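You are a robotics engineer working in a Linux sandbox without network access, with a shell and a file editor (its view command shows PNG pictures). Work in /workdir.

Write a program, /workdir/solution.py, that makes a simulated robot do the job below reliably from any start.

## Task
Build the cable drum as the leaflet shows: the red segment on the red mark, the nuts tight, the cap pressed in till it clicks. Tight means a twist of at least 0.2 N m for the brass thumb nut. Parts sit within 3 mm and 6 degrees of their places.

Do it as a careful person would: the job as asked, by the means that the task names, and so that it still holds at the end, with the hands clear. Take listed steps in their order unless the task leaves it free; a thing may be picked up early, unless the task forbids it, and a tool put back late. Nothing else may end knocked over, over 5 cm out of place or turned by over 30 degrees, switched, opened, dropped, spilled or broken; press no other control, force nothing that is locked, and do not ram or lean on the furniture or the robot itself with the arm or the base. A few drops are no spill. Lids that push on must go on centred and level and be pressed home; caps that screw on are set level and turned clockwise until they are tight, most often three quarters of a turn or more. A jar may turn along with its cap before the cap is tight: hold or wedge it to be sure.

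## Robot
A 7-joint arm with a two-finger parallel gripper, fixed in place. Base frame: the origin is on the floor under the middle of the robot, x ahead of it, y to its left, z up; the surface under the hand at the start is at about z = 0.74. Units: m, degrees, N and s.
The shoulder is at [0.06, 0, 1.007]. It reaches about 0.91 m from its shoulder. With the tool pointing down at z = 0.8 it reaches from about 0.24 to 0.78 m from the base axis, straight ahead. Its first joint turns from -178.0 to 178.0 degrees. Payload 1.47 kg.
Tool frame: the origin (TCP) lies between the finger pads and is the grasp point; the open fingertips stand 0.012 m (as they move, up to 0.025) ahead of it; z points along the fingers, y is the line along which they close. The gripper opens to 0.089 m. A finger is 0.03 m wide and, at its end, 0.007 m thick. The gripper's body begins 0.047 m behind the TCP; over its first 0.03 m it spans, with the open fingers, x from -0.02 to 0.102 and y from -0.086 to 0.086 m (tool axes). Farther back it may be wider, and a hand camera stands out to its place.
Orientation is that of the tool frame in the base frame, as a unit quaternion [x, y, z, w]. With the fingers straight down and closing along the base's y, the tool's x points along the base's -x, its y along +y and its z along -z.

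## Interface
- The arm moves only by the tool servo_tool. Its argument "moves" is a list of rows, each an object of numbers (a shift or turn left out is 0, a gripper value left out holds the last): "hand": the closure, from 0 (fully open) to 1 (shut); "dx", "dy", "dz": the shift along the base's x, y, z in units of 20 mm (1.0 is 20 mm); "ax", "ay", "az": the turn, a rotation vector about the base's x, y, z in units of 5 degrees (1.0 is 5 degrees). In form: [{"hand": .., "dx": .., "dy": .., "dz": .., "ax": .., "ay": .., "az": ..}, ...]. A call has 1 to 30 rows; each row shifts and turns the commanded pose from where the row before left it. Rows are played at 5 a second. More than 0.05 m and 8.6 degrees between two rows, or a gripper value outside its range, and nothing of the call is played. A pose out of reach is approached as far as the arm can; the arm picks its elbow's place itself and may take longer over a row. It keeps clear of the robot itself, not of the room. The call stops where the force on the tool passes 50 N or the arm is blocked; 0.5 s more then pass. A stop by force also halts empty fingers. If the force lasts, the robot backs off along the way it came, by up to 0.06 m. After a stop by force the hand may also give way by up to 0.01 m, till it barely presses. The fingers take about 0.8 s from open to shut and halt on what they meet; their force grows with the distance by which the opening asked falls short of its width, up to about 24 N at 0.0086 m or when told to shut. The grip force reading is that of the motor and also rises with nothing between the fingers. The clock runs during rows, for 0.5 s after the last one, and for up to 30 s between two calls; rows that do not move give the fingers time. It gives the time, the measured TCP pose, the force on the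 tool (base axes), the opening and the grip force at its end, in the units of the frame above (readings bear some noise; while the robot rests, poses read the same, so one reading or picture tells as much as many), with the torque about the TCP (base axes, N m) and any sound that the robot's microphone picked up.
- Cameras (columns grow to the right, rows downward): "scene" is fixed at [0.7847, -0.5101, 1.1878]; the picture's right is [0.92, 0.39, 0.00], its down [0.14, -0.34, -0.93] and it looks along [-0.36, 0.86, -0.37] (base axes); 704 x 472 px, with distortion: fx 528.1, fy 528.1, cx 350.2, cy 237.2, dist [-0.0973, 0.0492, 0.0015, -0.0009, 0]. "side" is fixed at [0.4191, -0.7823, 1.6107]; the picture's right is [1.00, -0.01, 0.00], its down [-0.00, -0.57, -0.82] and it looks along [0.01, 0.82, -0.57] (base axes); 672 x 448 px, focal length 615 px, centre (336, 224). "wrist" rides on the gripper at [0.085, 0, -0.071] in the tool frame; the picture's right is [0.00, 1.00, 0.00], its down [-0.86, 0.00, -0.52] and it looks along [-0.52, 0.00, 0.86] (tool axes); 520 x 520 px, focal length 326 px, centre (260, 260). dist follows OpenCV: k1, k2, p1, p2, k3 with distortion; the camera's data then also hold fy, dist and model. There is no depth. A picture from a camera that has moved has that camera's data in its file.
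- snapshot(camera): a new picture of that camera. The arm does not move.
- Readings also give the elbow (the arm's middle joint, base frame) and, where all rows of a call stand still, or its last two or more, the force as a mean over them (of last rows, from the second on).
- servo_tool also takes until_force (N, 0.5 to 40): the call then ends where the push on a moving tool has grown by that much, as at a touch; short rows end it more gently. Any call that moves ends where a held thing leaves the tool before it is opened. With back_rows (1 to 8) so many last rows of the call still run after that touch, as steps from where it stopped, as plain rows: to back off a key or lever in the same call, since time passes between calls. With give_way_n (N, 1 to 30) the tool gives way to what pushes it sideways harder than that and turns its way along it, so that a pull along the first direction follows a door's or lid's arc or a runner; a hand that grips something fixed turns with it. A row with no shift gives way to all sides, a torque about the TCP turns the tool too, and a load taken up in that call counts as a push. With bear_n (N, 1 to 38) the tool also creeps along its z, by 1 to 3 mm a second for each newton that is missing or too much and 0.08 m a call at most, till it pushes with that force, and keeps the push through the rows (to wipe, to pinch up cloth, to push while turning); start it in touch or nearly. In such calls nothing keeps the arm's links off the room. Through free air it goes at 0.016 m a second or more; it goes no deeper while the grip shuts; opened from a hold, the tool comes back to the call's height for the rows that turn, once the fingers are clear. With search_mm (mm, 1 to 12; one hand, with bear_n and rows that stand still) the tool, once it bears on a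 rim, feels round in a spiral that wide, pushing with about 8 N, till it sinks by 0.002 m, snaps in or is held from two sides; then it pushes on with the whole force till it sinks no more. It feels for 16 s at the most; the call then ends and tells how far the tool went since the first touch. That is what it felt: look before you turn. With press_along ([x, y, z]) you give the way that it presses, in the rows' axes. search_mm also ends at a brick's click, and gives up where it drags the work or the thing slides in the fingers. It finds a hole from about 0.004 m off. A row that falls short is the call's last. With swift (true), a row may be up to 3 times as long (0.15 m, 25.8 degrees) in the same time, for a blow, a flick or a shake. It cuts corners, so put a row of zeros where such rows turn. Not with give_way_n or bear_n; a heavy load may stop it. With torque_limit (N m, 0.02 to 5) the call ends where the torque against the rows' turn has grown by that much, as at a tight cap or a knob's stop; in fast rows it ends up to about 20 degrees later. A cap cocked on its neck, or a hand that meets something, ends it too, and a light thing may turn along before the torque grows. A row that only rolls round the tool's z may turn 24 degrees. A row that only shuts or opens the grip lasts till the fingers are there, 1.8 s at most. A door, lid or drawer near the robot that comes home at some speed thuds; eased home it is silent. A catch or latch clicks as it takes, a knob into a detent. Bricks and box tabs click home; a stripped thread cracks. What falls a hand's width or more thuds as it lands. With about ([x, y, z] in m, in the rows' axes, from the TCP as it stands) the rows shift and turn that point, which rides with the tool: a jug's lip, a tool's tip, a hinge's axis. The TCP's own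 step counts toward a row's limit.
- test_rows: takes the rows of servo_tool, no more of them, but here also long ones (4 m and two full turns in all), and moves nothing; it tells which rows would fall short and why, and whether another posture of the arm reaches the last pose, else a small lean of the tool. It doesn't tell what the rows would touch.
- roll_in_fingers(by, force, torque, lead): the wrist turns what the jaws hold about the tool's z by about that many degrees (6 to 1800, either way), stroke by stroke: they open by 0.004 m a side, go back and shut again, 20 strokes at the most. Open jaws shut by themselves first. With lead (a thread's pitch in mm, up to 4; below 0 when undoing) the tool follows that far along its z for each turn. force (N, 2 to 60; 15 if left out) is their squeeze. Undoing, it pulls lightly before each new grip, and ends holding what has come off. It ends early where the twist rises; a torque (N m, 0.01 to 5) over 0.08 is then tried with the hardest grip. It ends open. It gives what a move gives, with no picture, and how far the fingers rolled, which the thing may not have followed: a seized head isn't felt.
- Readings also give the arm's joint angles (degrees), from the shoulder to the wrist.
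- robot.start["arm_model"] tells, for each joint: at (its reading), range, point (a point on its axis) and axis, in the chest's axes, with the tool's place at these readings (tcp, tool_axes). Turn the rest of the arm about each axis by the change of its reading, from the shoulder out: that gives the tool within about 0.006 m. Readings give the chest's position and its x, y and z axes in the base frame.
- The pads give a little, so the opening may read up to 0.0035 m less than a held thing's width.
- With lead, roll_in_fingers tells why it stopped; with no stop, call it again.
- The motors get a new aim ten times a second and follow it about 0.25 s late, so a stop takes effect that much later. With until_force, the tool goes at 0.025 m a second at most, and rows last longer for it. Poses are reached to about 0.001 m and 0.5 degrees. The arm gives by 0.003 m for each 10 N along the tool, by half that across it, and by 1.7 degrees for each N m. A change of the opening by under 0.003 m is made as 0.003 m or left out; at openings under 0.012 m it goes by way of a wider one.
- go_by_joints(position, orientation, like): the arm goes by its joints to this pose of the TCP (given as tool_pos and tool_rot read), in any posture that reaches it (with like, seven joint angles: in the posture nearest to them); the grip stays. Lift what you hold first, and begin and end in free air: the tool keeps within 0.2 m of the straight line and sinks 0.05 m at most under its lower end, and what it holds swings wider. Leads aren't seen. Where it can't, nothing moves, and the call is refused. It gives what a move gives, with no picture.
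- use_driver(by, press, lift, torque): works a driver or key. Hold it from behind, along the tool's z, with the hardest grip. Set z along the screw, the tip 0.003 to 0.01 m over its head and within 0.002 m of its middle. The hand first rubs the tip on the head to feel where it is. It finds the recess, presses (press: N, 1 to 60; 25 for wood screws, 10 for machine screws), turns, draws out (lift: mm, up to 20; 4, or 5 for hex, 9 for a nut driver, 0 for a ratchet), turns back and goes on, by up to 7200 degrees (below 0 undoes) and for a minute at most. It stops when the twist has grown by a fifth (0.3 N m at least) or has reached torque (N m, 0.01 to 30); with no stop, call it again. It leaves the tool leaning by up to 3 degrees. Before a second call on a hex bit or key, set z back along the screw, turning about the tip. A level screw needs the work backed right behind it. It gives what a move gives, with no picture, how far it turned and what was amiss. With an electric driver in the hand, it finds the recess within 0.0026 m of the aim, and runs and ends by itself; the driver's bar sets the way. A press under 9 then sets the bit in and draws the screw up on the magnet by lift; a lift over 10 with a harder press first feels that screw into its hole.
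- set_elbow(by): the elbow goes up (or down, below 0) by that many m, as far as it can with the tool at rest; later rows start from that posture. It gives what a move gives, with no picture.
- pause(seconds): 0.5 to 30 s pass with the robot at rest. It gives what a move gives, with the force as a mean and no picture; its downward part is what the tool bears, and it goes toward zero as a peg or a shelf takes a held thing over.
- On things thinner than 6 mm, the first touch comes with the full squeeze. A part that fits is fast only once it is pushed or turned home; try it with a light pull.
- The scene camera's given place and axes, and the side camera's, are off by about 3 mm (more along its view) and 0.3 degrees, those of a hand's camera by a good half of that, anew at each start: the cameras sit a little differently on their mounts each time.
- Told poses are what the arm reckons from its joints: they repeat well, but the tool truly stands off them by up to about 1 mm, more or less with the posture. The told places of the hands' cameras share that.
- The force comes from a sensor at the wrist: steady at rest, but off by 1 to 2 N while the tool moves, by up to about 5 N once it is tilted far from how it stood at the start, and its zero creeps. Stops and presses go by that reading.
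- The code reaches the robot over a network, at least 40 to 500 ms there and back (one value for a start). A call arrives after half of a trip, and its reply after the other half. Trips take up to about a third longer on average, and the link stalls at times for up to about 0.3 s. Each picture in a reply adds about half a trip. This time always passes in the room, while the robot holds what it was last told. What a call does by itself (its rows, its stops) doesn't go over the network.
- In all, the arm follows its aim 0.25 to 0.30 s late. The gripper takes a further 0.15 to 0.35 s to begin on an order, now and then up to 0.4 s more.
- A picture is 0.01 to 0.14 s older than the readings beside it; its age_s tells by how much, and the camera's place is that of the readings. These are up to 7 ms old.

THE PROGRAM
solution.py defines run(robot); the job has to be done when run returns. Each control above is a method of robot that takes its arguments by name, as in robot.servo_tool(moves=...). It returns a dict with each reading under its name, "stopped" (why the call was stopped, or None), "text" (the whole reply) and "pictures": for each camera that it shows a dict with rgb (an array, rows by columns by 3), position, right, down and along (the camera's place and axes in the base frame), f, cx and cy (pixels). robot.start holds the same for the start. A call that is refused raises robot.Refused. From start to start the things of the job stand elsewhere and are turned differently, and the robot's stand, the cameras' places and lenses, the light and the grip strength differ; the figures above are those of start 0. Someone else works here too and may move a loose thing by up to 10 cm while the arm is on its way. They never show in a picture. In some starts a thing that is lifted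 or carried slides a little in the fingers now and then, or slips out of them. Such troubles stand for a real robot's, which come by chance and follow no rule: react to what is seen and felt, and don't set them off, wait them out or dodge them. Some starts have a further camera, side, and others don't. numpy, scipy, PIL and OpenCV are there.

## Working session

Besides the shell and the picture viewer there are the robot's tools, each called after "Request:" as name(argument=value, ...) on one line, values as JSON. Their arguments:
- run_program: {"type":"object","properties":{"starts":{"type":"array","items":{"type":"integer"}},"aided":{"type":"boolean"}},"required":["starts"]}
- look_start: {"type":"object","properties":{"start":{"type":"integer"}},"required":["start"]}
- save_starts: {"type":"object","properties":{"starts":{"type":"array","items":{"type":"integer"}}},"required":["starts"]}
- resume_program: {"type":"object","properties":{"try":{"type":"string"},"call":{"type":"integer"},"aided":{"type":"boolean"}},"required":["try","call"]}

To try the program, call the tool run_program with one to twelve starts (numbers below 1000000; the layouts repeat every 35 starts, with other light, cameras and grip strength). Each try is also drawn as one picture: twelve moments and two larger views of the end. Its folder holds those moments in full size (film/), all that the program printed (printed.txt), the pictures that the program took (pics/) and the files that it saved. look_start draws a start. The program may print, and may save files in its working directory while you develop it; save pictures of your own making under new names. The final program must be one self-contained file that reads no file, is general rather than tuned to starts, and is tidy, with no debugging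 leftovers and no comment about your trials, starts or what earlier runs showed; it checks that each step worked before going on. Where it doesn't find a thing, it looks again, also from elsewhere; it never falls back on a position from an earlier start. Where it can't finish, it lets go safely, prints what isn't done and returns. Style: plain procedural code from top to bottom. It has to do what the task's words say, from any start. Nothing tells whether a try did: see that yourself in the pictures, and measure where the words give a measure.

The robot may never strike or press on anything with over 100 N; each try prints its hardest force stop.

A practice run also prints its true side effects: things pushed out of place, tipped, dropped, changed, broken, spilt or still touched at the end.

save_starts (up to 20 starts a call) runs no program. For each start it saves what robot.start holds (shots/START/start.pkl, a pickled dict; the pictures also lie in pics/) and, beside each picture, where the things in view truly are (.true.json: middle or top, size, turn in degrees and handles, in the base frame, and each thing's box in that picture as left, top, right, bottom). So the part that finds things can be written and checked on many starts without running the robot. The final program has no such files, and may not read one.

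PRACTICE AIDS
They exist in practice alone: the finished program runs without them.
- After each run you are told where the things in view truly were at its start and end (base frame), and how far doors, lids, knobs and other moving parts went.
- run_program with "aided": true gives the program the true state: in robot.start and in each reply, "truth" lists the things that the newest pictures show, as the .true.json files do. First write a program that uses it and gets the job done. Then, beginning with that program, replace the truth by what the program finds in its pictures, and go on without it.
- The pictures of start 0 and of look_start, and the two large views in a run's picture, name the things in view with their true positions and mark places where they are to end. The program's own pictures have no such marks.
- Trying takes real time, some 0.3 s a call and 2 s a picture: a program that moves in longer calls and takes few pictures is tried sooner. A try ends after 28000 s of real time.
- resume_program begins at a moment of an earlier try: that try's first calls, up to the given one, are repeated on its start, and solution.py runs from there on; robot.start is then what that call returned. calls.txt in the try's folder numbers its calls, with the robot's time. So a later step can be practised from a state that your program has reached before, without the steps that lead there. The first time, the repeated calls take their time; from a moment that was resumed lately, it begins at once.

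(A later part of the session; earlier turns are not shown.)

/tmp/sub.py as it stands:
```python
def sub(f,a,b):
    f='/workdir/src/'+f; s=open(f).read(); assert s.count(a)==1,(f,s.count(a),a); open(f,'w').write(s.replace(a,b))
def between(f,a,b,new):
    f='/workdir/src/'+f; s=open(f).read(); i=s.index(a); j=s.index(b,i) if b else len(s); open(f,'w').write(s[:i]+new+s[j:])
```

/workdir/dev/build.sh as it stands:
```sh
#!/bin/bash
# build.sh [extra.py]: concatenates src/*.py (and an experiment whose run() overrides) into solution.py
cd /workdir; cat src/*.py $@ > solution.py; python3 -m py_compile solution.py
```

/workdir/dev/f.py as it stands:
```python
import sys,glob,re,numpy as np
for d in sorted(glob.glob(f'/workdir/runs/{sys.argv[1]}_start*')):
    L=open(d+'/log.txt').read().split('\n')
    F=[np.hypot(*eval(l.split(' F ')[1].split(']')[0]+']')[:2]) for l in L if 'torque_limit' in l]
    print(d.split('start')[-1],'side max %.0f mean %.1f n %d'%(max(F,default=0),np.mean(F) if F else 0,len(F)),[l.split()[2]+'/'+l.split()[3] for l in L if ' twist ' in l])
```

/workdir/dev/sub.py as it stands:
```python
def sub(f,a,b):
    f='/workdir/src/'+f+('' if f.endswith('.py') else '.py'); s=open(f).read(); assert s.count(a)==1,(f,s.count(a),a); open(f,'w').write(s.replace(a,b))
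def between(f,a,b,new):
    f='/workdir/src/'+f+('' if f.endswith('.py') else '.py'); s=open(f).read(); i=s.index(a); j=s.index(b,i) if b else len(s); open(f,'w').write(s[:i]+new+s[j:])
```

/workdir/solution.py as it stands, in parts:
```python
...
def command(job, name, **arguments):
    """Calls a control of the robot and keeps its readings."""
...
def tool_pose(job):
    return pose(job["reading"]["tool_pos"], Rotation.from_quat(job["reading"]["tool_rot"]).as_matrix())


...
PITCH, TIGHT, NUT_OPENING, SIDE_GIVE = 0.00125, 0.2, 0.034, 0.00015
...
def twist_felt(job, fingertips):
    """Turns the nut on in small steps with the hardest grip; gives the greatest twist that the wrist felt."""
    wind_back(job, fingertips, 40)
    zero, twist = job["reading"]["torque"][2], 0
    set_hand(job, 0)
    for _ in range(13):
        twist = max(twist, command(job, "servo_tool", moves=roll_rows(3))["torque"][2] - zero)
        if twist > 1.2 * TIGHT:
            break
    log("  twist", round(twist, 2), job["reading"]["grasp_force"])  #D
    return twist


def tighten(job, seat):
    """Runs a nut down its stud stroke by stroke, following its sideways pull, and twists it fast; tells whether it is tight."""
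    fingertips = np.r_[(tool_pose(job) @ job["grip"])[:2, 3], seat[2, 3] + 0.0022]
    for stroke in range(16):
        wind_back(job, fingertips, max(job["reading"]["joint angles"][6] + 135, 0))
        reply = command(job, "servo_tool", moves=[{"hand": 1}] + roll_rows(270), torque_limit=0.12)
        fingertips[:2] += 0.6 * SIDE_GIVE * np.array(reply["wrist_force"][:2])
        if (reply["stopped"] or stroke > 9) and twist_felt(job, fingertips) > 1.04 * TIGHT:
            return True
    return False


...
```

```bash
cd /workdir && cat src/60_grasps.py; python3 dev/f.py 023 | head -60
```

```text
# ---------------------------------------------------------------- planning grasps

SEGMENT_SKIN = skin(MODELS["white"]["solids"][0], 0.003)


def symmetries(kind):
    """The turns that leave a part as it is."""
    spins = [about(Z, angle) for angle in range(0, 360, 15)] if kind in ROUND else [np.eye(3)]
    flips = [np.eye(3), about(Y, 180)] if kind in (*SEGMENTS, "sleeve") else [np.eye(3)]
    return np.array([pose(rotation=spin @ flip) for flip in flips for spin in spins])


def squared_up(kind, frame):
    """The same pose of a round part, spun so that its x axis is level."""
    axis = frame[:3, 2]
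    if kind not in ROUND or abs(axis[2]) > 0.999:
        return frame
    level = unit(np.cross(Z, axis))
    return pose(frame[:3, 3], np.c_[level, np.cross(axis, level), axis])


def make_hold(frame, width, tilt, aside, depth, cost):
    """Fingers that close along a frame's y on its origin, which lies aside of their middle and behind their tips."""
    tool = frame @ pose(rotation=tool_rotation(0, tilt)) @ pose((-aside, 0, depth - fingertip(width)))
    return {"tool": tool, "width": width, "tilt": tilt, "cost": cost, "tip": np.eye(4), "gaps": (0.016, 0.008)}


def skewed(hold, frame, axis, degrees):
    """The hold for fingers that come askew and wide open, so that closing them turns a segment about an axis of a frame."""
    rise = frame[:3, 2] * 0.012 * norm(np.cross(axis, Z)) * abs(np.sin(np.radians(degrees)))
    tip = shifted(frame @ pose(rotation=about(axis, degrees)) @ inverse(frame), rise)
    x, y, z = apply(inverse(tip @ hold["tool"]), SEGMENT_SKIN).T
    gap = round(2 * abs(y[(abs(x) < 0.016) & (z < 0.026)]).max(initial=0.012) - hold["width"], 3)
    return dict(hold, tip=tip, gaps=(gap + 0.012, gap + 0.007), cost=hold["cost"] + 3 + abs(degrees) / 5)


def round_holds(width, low, high, tilts):
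    """Holds across a cylinder, rated by how much of its length the pads touch."""
    holds, heights = [], np.arange(low, high, 0.0005)
    for tilt in tilts:
        for aside, depth in itertools.product((0,) if tilt % 180 == 0 else (-0.01, -0.005, 0, 0.005, 0.01), np.arange(-0.008, 0.0081, 0.002)):
            hold = make_hold(pose((0, 0, (low + high) / 2)), width, tilt, aside, depth, 0)
            x, _, z = apply(inverse(hold["tool"]), heights[:, None] * Z).T
            touch = ((abs(x) < 0.015) & (z < fingertip(width))).sum() * 0.0005
            if touch >= 0.0055:
                holds.append(dict(hold, cost=max(min(0.016, high - low) - touch, 0) * 120 + abs(aside) * 30 + abs(depth - 0.004) * 20))
    return holds


def end_holds(length, middle):
    """Holds of a round part by its two end faces."""
    frame = pose((0, 0, middle), np.c_[Y, Z, X])
    return [make_hold(frame, length, 0, aside, depth, 1.5 - depth * 100 + abs(aside) * 60)
            for aside in (0, -0.005, 0.005, -0.01, 0.01) for depth in (-0.002, 0.002, 0.005)]


def shank_holds():
    """Holds of the pin by the end of its shank, with its head clear of the fingers."""
    head = spheres_on(MODELS["pin"]["solids"][-2:], 0.003, 0)[:, :3]
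    return [dict(hold, cost=hold["cost"] + 2) for hold in round_holds(0.006, -0.0335, -0.0215, range(-170, 180, 20))
            if min(distance(solid, head).min() for solid in placed(finger_solids(0.006), hold["tool"])) > 0.002]


def segment_holds():
    """Holds across the rim of a segment, and across its flat faces for one that lies on its side."""
    holds, skews = [], (-32, -25, -18, -10, 10, 18, 25, 32)
    for angle, side, tilt in itertools.product((0, -7, 7, -14, 14), (0, 180), (0, -7, 7, -15, 15, -25, 25, 38)):
        frame = pose((0, -RIM_RADIUS, 0), about(Z, angle)) @ pose((0, RIM_RADIUS - 0.0008, 0), about(Z, side))
        upper_half = (-0.0023 - 0.015 * abs(np.sin(np.radians(tilt)))) / np.cos(np.radians(tilt))
        for depth in (0.005, 0, -0.004, upper_half):
            hold = make_hold(frame, 0.0236, tilt, 0, depth, abs(angle) / 16 + abs(tilt) / 30 + (0.005 - depth) * 100 + 2 * (depth < -0.005))
            holds += [hold] + [skewed(hold, frame, X, skew) for skew in skews if angle == 0 and depth >= 0]
            holds += [skewed(hold, frame, Z, skew) for skew in skews if abs(angle) != 7 and abs(tilt) > 20 and depth in (0, upper_half)]
    for over, tilt, depth in itertools.product((-90, 90), (0, -15, 15, -30, 30, 45), (0.004, 0, -0.003)):
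        frame = pose((0, -0.001, 0), about(X, over))
        hold = make_hold(frame, 0.024, tilt, 0, depth, 1 + abs(tilt) / 40 + (0.004 - depth) * 80)
        holds += [hold] + [skewed(hold, frame, axis, skew) for skew in skews for axis in (X, Z)]
    return holds


HOLDS = {
    "red": segment_holds(),
    "white": segment_holds(),
    "sleeve": round_holds(0.016, -0.012, 0.012, range(-90, 91, 10)) + end_holds(0.024, 0),
    "nut": round_holds(0.0254, -0.002, 0.008, range(-180, 180, 10)) + end_holds(0.016, 0),
    "pin": round_holds(0.018, -0.0075, 0.0075, range(-180, 180, 10)) + shank_holds() + end_holds(0.041, -0.013),
    "cap": round_holds(0.032, -0.005, 0.005, range(-180, 180, 10)) + end_holds(0.02, -0.005),
    "cheek": [make_hold(pose((0, 0, 0.0075), about(Z, spin)), 0.0456, tilt, 0, 0.0055 - 0.015 * abs(np.sin(np.radians(tilt))), abs(tilt) / 12)
              for spin in range(0, 360, 15) for tilt in (0, -8, 8, -15, 15)],
}
RELEASE_GAP = 0.007


def hand_corners(opening):
    """A few outermost points of the hand, for a first quick test of room."""
    corners = np.vstack([skin(solid, 1) for solid in finger_solids(opening)[:4] + finger_solids(opening)[-2:] + HAND_BODY])
    return np.c_[corners, np.full(len(corners), 0.0005)]


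def rough_costs(job, tools, width, solids):
    """A first cost of many tool poses: the arm's strain and the lean of the hand, infinite where it cannot be."""
    cost = np.where(tools[:, 2, 2] < -0.3, 1 + tools[:, 2, 2] + 2 * tools[:, 2, 1] ** 2 + shunning(job, tools), np.inf)
    usable = np.flatnonzero(np.isfinite(cost))
    for first in range(0, len(usable), 2000):
        batch = usable[first:first + 2000]
        batch = batch[clearance(tools[batch], hand_corners(width + RELEASE_GAP), np.zeros((len(batch), 0, 3)), solids) >= 0]
        free = cost[batch]
        cost[usable[first:first + 2000]] = np.inf
        if len(batch):
            cost[batch] = free + strain(*solve_arm(job, tools[batch])[:2])
    return cost


def approach_pose(tool):
    return tool @ pose((0, 0, -0.04))


def hand_cost(job, tool, width, gap, solids):
    """The cost of coming to a pose with open fingers, closing them there, and going up with a load, or the reverse."""
    way = [tool, tool @ pose((0, 0, -0.015)), approach_pose(tool)]
    opened = rate_poses(job, way, hand_spheres(width + gap), solids).max()
    if np.isinf(opened):
        return opened
    return max(opened, rate_poses(job, [tool, shifted(tool, Z * 0.015), shifted(tool, Z * 0.035)], hand_spheres(width), solids).max())


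def best_of(job, tools, costs, width, gaps, solids, count=6):
    """Of tool poses with rough costs, the cheapest that passes the full test, as (cost, index, gap)."""
    best = (np.inf, None, None)
    for index in np.argsort(costs)[:count]:
        for rank, gap in enumerate(gaps):
            if costs[index] + 0.5 * rank < best[0]:
                best = min(best, (costs[index] + 0.5 * rank + hand_cost(job, tools[index], width, gap, solids), index, gap), key=lambda entry: entry[0])
    return best


def plan_move(job, part, goals, holds):
    """The best way to take a part and bring it to one of the goals, given as (pose, cost); None if there is none."""
    kind, solids = part["kind"], obstacles(job, part)
    sources, (targets, target_costs) = squared_up(kind, part["pose"]) @ symmetries(kind), map(np.array, zip(*goals))
    options, plans = [], []
    for width in {hold["width"] for hold in holds}:
        group = [hold for hold in holds if hold["width"] == width]
        tools = np.array([sources @ hold["tip"] @ hold["tool"] for hold in group])
        options += zip(group, tools, rough_costs(job, tools.reshape(-1, 4, 4), width, solids).reshape(len(group), -1))
    for hold, tools, costs in sorted(options, key=lambda option: option[0]["cost"] + option[2].min()):
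        if hold["cost"] + costs.min() >= min([plan["cost"] - 0.3 for plan in plans], default=np.inf):
            break
        place_costs = target_costs + rough_costs(job, targets @ hold["tool"], hold["width"], solids)
        if hold["cost"] + costs.min() + place_costs.min() >= min([plan["cost"] - 0.3 for plan in plans], default=np.inf):
            continue
        pick_cost, source, gap = best_of(job, tools, costs, hold["width"], hold["gaps"], solids)
        if np.isfinite(pick_cost):
            place_cost, target, _ = best_of(job, targets @ hold["tool"], place_costs, hold["width"], (RELEASE_GAP,), solids)
            if np.isfinite(place_cost):
                plans.append({"cost": hold["cost"] + pick_cost + place_cost, "hold": hold, "gap": gap,
                              "source": sources[source], "target": targets[target]})
    return min(plans, key=lambda plan: plan["cost"], default=None)


def plan_placing(job, goals):
    """The best of the goals for the part as it sits in the hand, as the part's pose; None if there is none."""
    solids, width = obstacles(job), round(job["reading"]["opening"], 3)
    targets, costs = map(np.array, zip(*goals))
    tools = targets @ inverse(job["grip"])
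    costs = costs + rough_costs(job, tools, width, solids)
    costs += [angle_between(tool[:3, 0], tool_pose(job)[:3, 0]) / 400 for tool in tools]
    cost, index, _ = best_of(job, tools, costs, width, (RELEASE_GAP,), solids, 60)
    return targets[index] if np.isfinite(cost) else None


def free_spots(job, part, room):
    """A few places on the board or the table with room around them and within easy reach."""
    cells = CELLS[::4, ::4].reshape(-1, 3)
    points = apply(job["kit"], cells)
    board, table = (flat_distance("box", solid[1], *(cells - solid[3][:3, 3])[:, :2].T) for solid in (BOARD, TABLE))
    points[:, 2] = job["kit"][2, 3] + np.where(board < 0, 0, TABLE_TOP)
    space = np.min([distance(solid, points + Z * 0.012) for solid in obstacles(job, part) if solid[1] not in (BOARD[1], TABLE[1])], 0)
    reach = norm((points - job["arm"]["shoulder"])[:, :2], axis=1)
    cost = abs(reach - 0.48) * 6 + np.maximum(room + 0.04 - space, 0) * 30 + norm(points - part["pose"][:3, 3], axis=1)
    cost[(space < room) | (abs(board) < room * 0.7) | (table > -room - 0.015)] = np.inf
    spots = []
    while len(spots) < 4 and np.isfinite(cost.min()):
        spots.append((points[cost.argmin()], cost.min() * 0.3))
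        cost[norm(points - spots[-1][0], axis=1) < 0.07] = np.inf
    return spots


# For each kind, the tilts at which it may be let go, as (tilt it settles at, tilts), the most useful attitude first.
RESTS = {"red": [(0, (0,)), (0, (30, 40))], "white": [(0, (0,)), (0, (30, 40))], "cheek": [(0, (0,))],
         "sleeve": [(0, (0, 15)), (90, (90, 70))], "nut": [(0, (0, 12, 24)), (90, (90, 102, 55))],
         "cap": [(0, (0, 12, 24)), (90, (80, 100))], "pin": [(90, (90, 75, 105, 60, 120))]}


def resting_goals(job, part, settled, tilts):
    """Goals that set a part down at free spots, or let it go just over them; a lying part points away from the robot."""
    kind, goals = part["kind"], []
    if kind == "cheek":
        return [(job["kit"] @ CHEEK_REST @ pose(rotation=about(Z, yaw)), 0) for yaw in range(0, 360, 30)]
    for spot, cost in free_spots(job, part, 0.055 if kind in SEGMENTS else 0.035):
        inward = (job["arm"]["shoulder"] - spot) * [1, 1, 0]
        for yaw, tilt in itertools.product(range(0, 360, 20), {side * tilt for tilt in tilts for side in (-1, 1)}):
            rotation = about(Z, yaw) @ about(X if kind in SEGMENTS else Y, tilt)
            awkward = abs(abs(tilt) - settled) / 20 + (angle_between(rotation[:, 2] * [1, 1, 0], inward) / 90 if settled else 0)
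            lowest = (MODELS[kind]["edges"][:, :3] @ rotation[2]).min()
            goals += [(pose(spot + Z * (gap - lowest), rotation), cost + awkward + gap * 250) for gap in (0, 0.003, 0.007)]
    return goals


def plan_aside(job, part):
    """The best way to lay a part down elsewhere, upright or a step nearer to that, with the goals that it chose from."""
    best = (np.inf, None, None)
    for rank, rest in enumerate(RESTS[part["kind"]]):
        goals = resting_goals(job, part, *rest)
        plan = plan_move(job, part, goals, HOLDS[part["kind"]]) if best[0] > 4 * rank + 1 else None
        if plan: log(" aside plan", (round(float(plan["cost"]), 2), show_hold(plan["hold"]), where(job, plan["target"])))  #D
        if plan and plan["cost"] + 4 * rank < best[0]:
            best = (plan["cost"] + 4 * rank, plan, goals)
    return best[1:]
71 side max 4 mean 1.6 n 26 ['0.28/28.0', '0.27/27.7', '0.25/28.2']
72 side max 3 mean 1.4 n 24 ['0.27/26.0', '0.27/25.5', '0.25/25.7']
74 side max 4 mean 2.2 n 25 ['0.25/26.4', '0.24/26.2', '0.26/25.9']
79 side max 4 mean 1.8 n 26 ['0.27/27.4', '0.25/27.5', '0.29/27.9']
80 side max 4 mean 1.7 n 25 ['0.28/28.0', '0.27/28.3', '0.3/28.1']
81 side max 5 mean 2.1 n 27 ['0.29/27.8', '0.26/27.9', '0.28/28.2']
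82 side max 4 mean 1.5 n 25 ['0.27/27.9', '0.25/28.1', '0.26/27.9']
85 side max 6 mean 2.2 n 27 ['0.26/21.6', '0.2/21.9', '0.26/22.3', '0.23/21.7']
90 side max 4 mean 1.3 n 25 ['0.25/27.6', '0.3/27.8', '0.27/27.6']
91 side max 3 mean 1.2 n 25 ['0.27/27.8', '0.27/27.6', '0.33/27.4']
92 side max 4 mean 1.5 n 27 ['0.25/27.8', '0.26/28.0', '0.28/28.0']
93 side max 3 mean 1.2 n 26 ['0.22/22.9', '0.19/22.5', '0.24/22.9', '0.22/22.6']
```

```bash
cd /workdir && ls runs | tail -15; ls runs/023_start93; grep -n -A22 "twist" runs/023_start93/log.txt | head -5; grep -B18 "twist" runs/023_start93/log.txt | cut -c1-220 | head -60; tail -30 runs/023_start93/printed.txt | cut -c1-300
```

```text
022_start65
022_start66
022_start69
023_start71
023_start72
023_start74
023_start79
023_start80
023_start81
023_start82
023_start85
023_start90
023_start91
023_start92
023_start93
calls.txt
film
film.png
log.txt
pics
printed.txt
solution.py
views.pkl
158:662   twist 0.22 22.9
159-665   seated [80] 0.75 [-0.3 -0.7 -0.0 | 0.0 -0.0 0.0] 
160-665 STEP nut 78
161-683  inspect nut [81, 82] 0.45 [45.1 -178.4 -0.3] tilt 90 yaw -2 moved [0.2 0.4 -0.0] 
162-683  plan None
532  last look 74 0.45 [0.3 0.1 -0.4 | 0.0 0.0 0.1] 
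537  gripped 0.0256 [-0.6 0.3 -0.4 | -0.2 0.1 -0.1] [0.2, -0.4, -0.3]
543   grip 75 0.52 [0.2 -0.2 0.0 | 0.0 -0.1 -0.0] 
558  inspect nut [76, 77] 0.52 [124.9 -138.2 8.4] tilt 0 yaw 45 moved [-0.2 -0.4 0.2] 
558  plan (0.04, 'w25 t0 c0.0 g16', '[-27.0 -46.8 94.0] tilt 180 yaw 30')
566  last look 78 0.78 [0.1 0.1 0.4 | 0.0 0.0 0.0] 
572  gripped 0.0248 [-0.1 0.4 0.2 | -0.1 -0.2 -0.2] [0.0, 0.2, -0.2]
576   grip 79 0.73 [0.2 0.3 -0.0 | 0.0 -0.1 -0.0] 
580       call 285   F [-0.4, -0.3, 0.7] {'stopped': 'row 11: touch'}
580   lowered [0.0 0.1 6.4 | -0.2 0.1 0.0] [-0.4, -0.3, 0.7]
587       call 288  {'torque_limit': 0.12} F [-0.3, -0.9, 3.1] {}
595       call 291  {'torque_limit': 0.12} F [-1.0, 0.9, 2.5] {}
605       call 294  {'torque_limit': 0.12} F [0.9, -2.8, 0.2] {}
614       call 297  {'torque_limit': 0.12} F [-0.5, 0.5, 2.4] {}
622       call 300  {'torque_limit': 0.12} F [0.0, -0.2, -0.1] {}
631       call 303  {'torque_limit': 0.12} F [2.6, -0.4, -0.2] {}
640       call 306  {'torque_limit': 0.12} F [-1.7, 2.6, 1.8] {}
648       call 309  {'torque_limit': 0.12} F [-0.4, 0.6, 0.0] {'stopped': 'row 13: the torque grew by the amount asked'}
662   twist 0.22 22.9
--
728   gone nut 0.24 [-349.0 -131.1 11.9] tilt 24 yaw -115 [86]
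728    seed nut 0.77 [-399.0 -143.0 0.0] [86] 0.44
728    seed nut 0.77 [-354.0 -137.0 0.0] [86] 0.75
728   found nut 0.75 [-354.4 -137.5 8.0] tilt 0 yaw 45 
728  plan (0.04, 'w25 t0 c0.0 g16', '[54.0 0.0 94.0] tilt 180 yaw 30')
741  last look 87 0.75 [-0.0 -0.1 0.4 | 0.0 0.0 -0.0] 
747  gripped 0.0248 [0.8 0.2 -0.1 | -0.3 0.1 0.4] [-0.1, -0.2, -0.1]
752   grip 88 0.73 [0.0 0.3 -0.3 | 0.0 -0.2 0.0] 
756       call 365   F [-0.1, 0.3, -0.2] {'stopped': 'row 11: touch'}
756   lowered [0.1 -0.1 6.8 | -0.1 -0.0 0.1] [-0.1, 0.3, -0.2]
764       call 368  {'torque_limit': 0.12} F [-1.3, 2.8, -0.3] {}
773       call 371  {'torque_limit': 0.12} F [-0.4, 0.3, 2.0] {}
782       call 374  {'torque_limit': 0.12} F [-0.8, -1.9, 0.1] {}
791       call 377  {'torque_limit': 0.12} F [-0.8, -0.3, 2.2] {}
800       call 380  {'torque_limit': 0.12} F [-0.3, 0.1, -0.5] {}
809       call 383  {'torque_limit': 0.12} F [0.3, 0.4, 2.0] {}
818       call 386  {'torque_limit': 0.12} F [-0.6, 0.0, 2.2] {}
827       call 389  {'torque_limit': 0.12} F [-0.8, 0.4, 0.1] {'stopped': 'row 13: the torque grew by the amount asked'}
841   twist 0.19 22.5
848       call 408  {'torque_limit': 0.12} F [-2.0, -1.4, 0.0] {'stopped': 'row 3: the torque grew by the amount asked'}
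862   twist 0.24 22.9
865   seated [89] 0.75 [-1.0 -0.1 -0.0 | -0.0 -0.0 -0.0] 
865 STEP nut 96
876  inspect nut [90, 91] 0.51 [-352.9 -137.5 8.3] tilt 0 yaw 45 moved [1.0 -1.1 0.3] 
876  plan (0.09, 'w25 t0 c0.0 g16', '[-27.0 46.8 94.0] tilt 180 yaw 60')
883  last look 92 0.76 [0.1 -0.2 0.3 | 0.0 0.0 -0.0] 
888  gripped 0.0256 [0.1 -1.1 -0.1 | 0.1 0.1 0.1] [0.0, 0.0, 0.1]
894   grip 93 0.71 [-0.4 0.1 -0.4 | -0.0 -0.1 -0.0] 
898       call 443   F [-0.3, -0.5, 0.5] {'stopped': 'row 12: touch'}
898   lowered [0.1 -0.0 6.5 | 0.0 -0.4 0.0] [-0.3, -0.5, 0.5]
906       call 446  {'torque_limit': 0.12} F [-0.4, -0.2, 2.5] {}
914       call 449  {'torque_limit': 0.12} F [-0.1, 2.1, -0.4] {}
923       call 452  {'torque_limit': 0.12} F [-0.4, -0.2, 2.0] {}
931       call 455  {'torque_limit': 0.12} F [-0.7, -0.2, 2.2] {}
940       call 458  {'torque_limit': 0.12} F [-0.6, 0.4, -0.3] {}
948       call 461  {'torque_limit': 0.12} F [0.1, 0.3, 0.0] {}
956       call 464  {'torque_limit': 0.12} F [-0.3, -0.1, 0.1] {}
965       call 467  {'torque_limit': 0.12} F [-0.1, -0.5, 2.7] {}
971       call 470  {'torque_limit': 0.12} F [-1.6, -0.9, 0.3] {'stopped': 'row 3: the torque grew by the amount asked'}
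985   twist 0.22 22.6
The drum is built.
```

```bash
cd /workdir && python3 - <<'EOF'
exec(open('dev/sub.py').read())
sub('80_job', '''    fingertips = np.r_[(tool_pose(job) @ job["grip"])[:2, 3], seat[2, 3] + 0.0022]
    for stroke in range(16):''', '''    fingertips, twists = np.r_[(tool_pose(job) @ job["grip"])[:2, 3], seat[2, 3] + 0.0022], []
    for stroke in range(17):''')
sub('80_job', '''        if (reply["stopped"] or stroke > 9) and twist_felt(job, fingertips) > 1.04 * TIGHT:
            return True
    return False''', '''        if reply["stopped"] or stroke > 9:
            twists.append(twist_felt(job, fingertips))
            if max(twists) > (1.2 if len(twists) < 4 else 1.04) * TIGHT:
                return True
    return False''')
sub('80_job', '''    zero, twist = job["reading"]["torque"][2], 0
''', '''    zero, twist = np.mean([command(job, "pause", seconds=0.5)["torque"][2] for _ in range(3)]), 0
''')
EOF
dev/build.sh && sed -n '/^def twist_felt/,/^def press_down/p' solution.py; sed -n 300,330p runs/023_start93/calls.txt | cut -c1-250
```

```text
def twist_felt(job, fingertips):
    """Turns the nut on in small steps with the hardest grip; gives the greatest twist that the wrist felt."""
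    wind_back(job, fingertips, 40)
    zero, twist = np.mean([command(job, "pause", seconds=0.5)["torque"][2] for _ in range(3)]), 0
    set_hand(job, 0)
    for _ in range(13):
        twist = max(twist, command(job, "servo_tool", moves=roll_rows(3))["torque"][2] - zero)
        if twist > 1.2 * TIGHT:
            break
    log("  twist", round(twist, 2), job["reading"]["grasp_force"])  #D
    return twist


def tighten(job, seat):
    """Runs a nut down its stud stroke by stroke, following its sideways pull, and twists it fast; tells whether it is tight."""
    fingertips, twists = np.r_[(tool_pose(job) @ job["grip"])[:2, 3], seat[2, 3] + 0.0022], []
    for stroke in range(17):
        wind_back(job, fingertips, max(job["reading"]["joint angles"][6] + 135, 0))
        reply = command(job, "servo_tool", moves=[{"hand": 1}] + roll_rows(270), torque_limit=0.12)
        fingertips[:2] += 0.6 * SIDE_GIVE * np.array(reply["wrist_force"][:2])
        if reply["stopped"] or stroke > 9:
            twists.append(twist_felt(job, fingertips))
            if max(twists) > (1.2 if len(twists) < 4 else 1.04) * TIGHT:
                return True
    return False


def press_down(job, point):
300 622.0 s servo_tool
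301 623.2 s servo_tool
302 626.5 s servo_tool
303 630.9 s servo_tool
304 632.1 s servo_tool
305 635.4 s servo_tool
306 639.5 s servo_tool
307 640.6 s servo_tool
308 644.0 s servo_tool
309 648.5 s servo_tool
310 649.7 s servo_tool
311 651.0 s servo_tool
312 652.2 s servo_tool
313 653.0 s servo_tool
314 653.7 s servo_tool
315 654.5 s servo_tool
316 655.2 s servo_tool
317 656.0 s servo_tool
318 656.8 s servo_tool
319 657.5 s servo_tool
320 658.3 s servo_tool
321 659.1 s servo_tool
322 659.8 s servo_tool
323 660.6 s servo_tool
324 661.4 s servo_tool
325 662.1 s servo_tool
326 663.3 s servo_tool
327 665.0 s servo_tool
328 665.1 s snapshot
329 666.7 s servo_tool
330 672.7 s servo_tool
```

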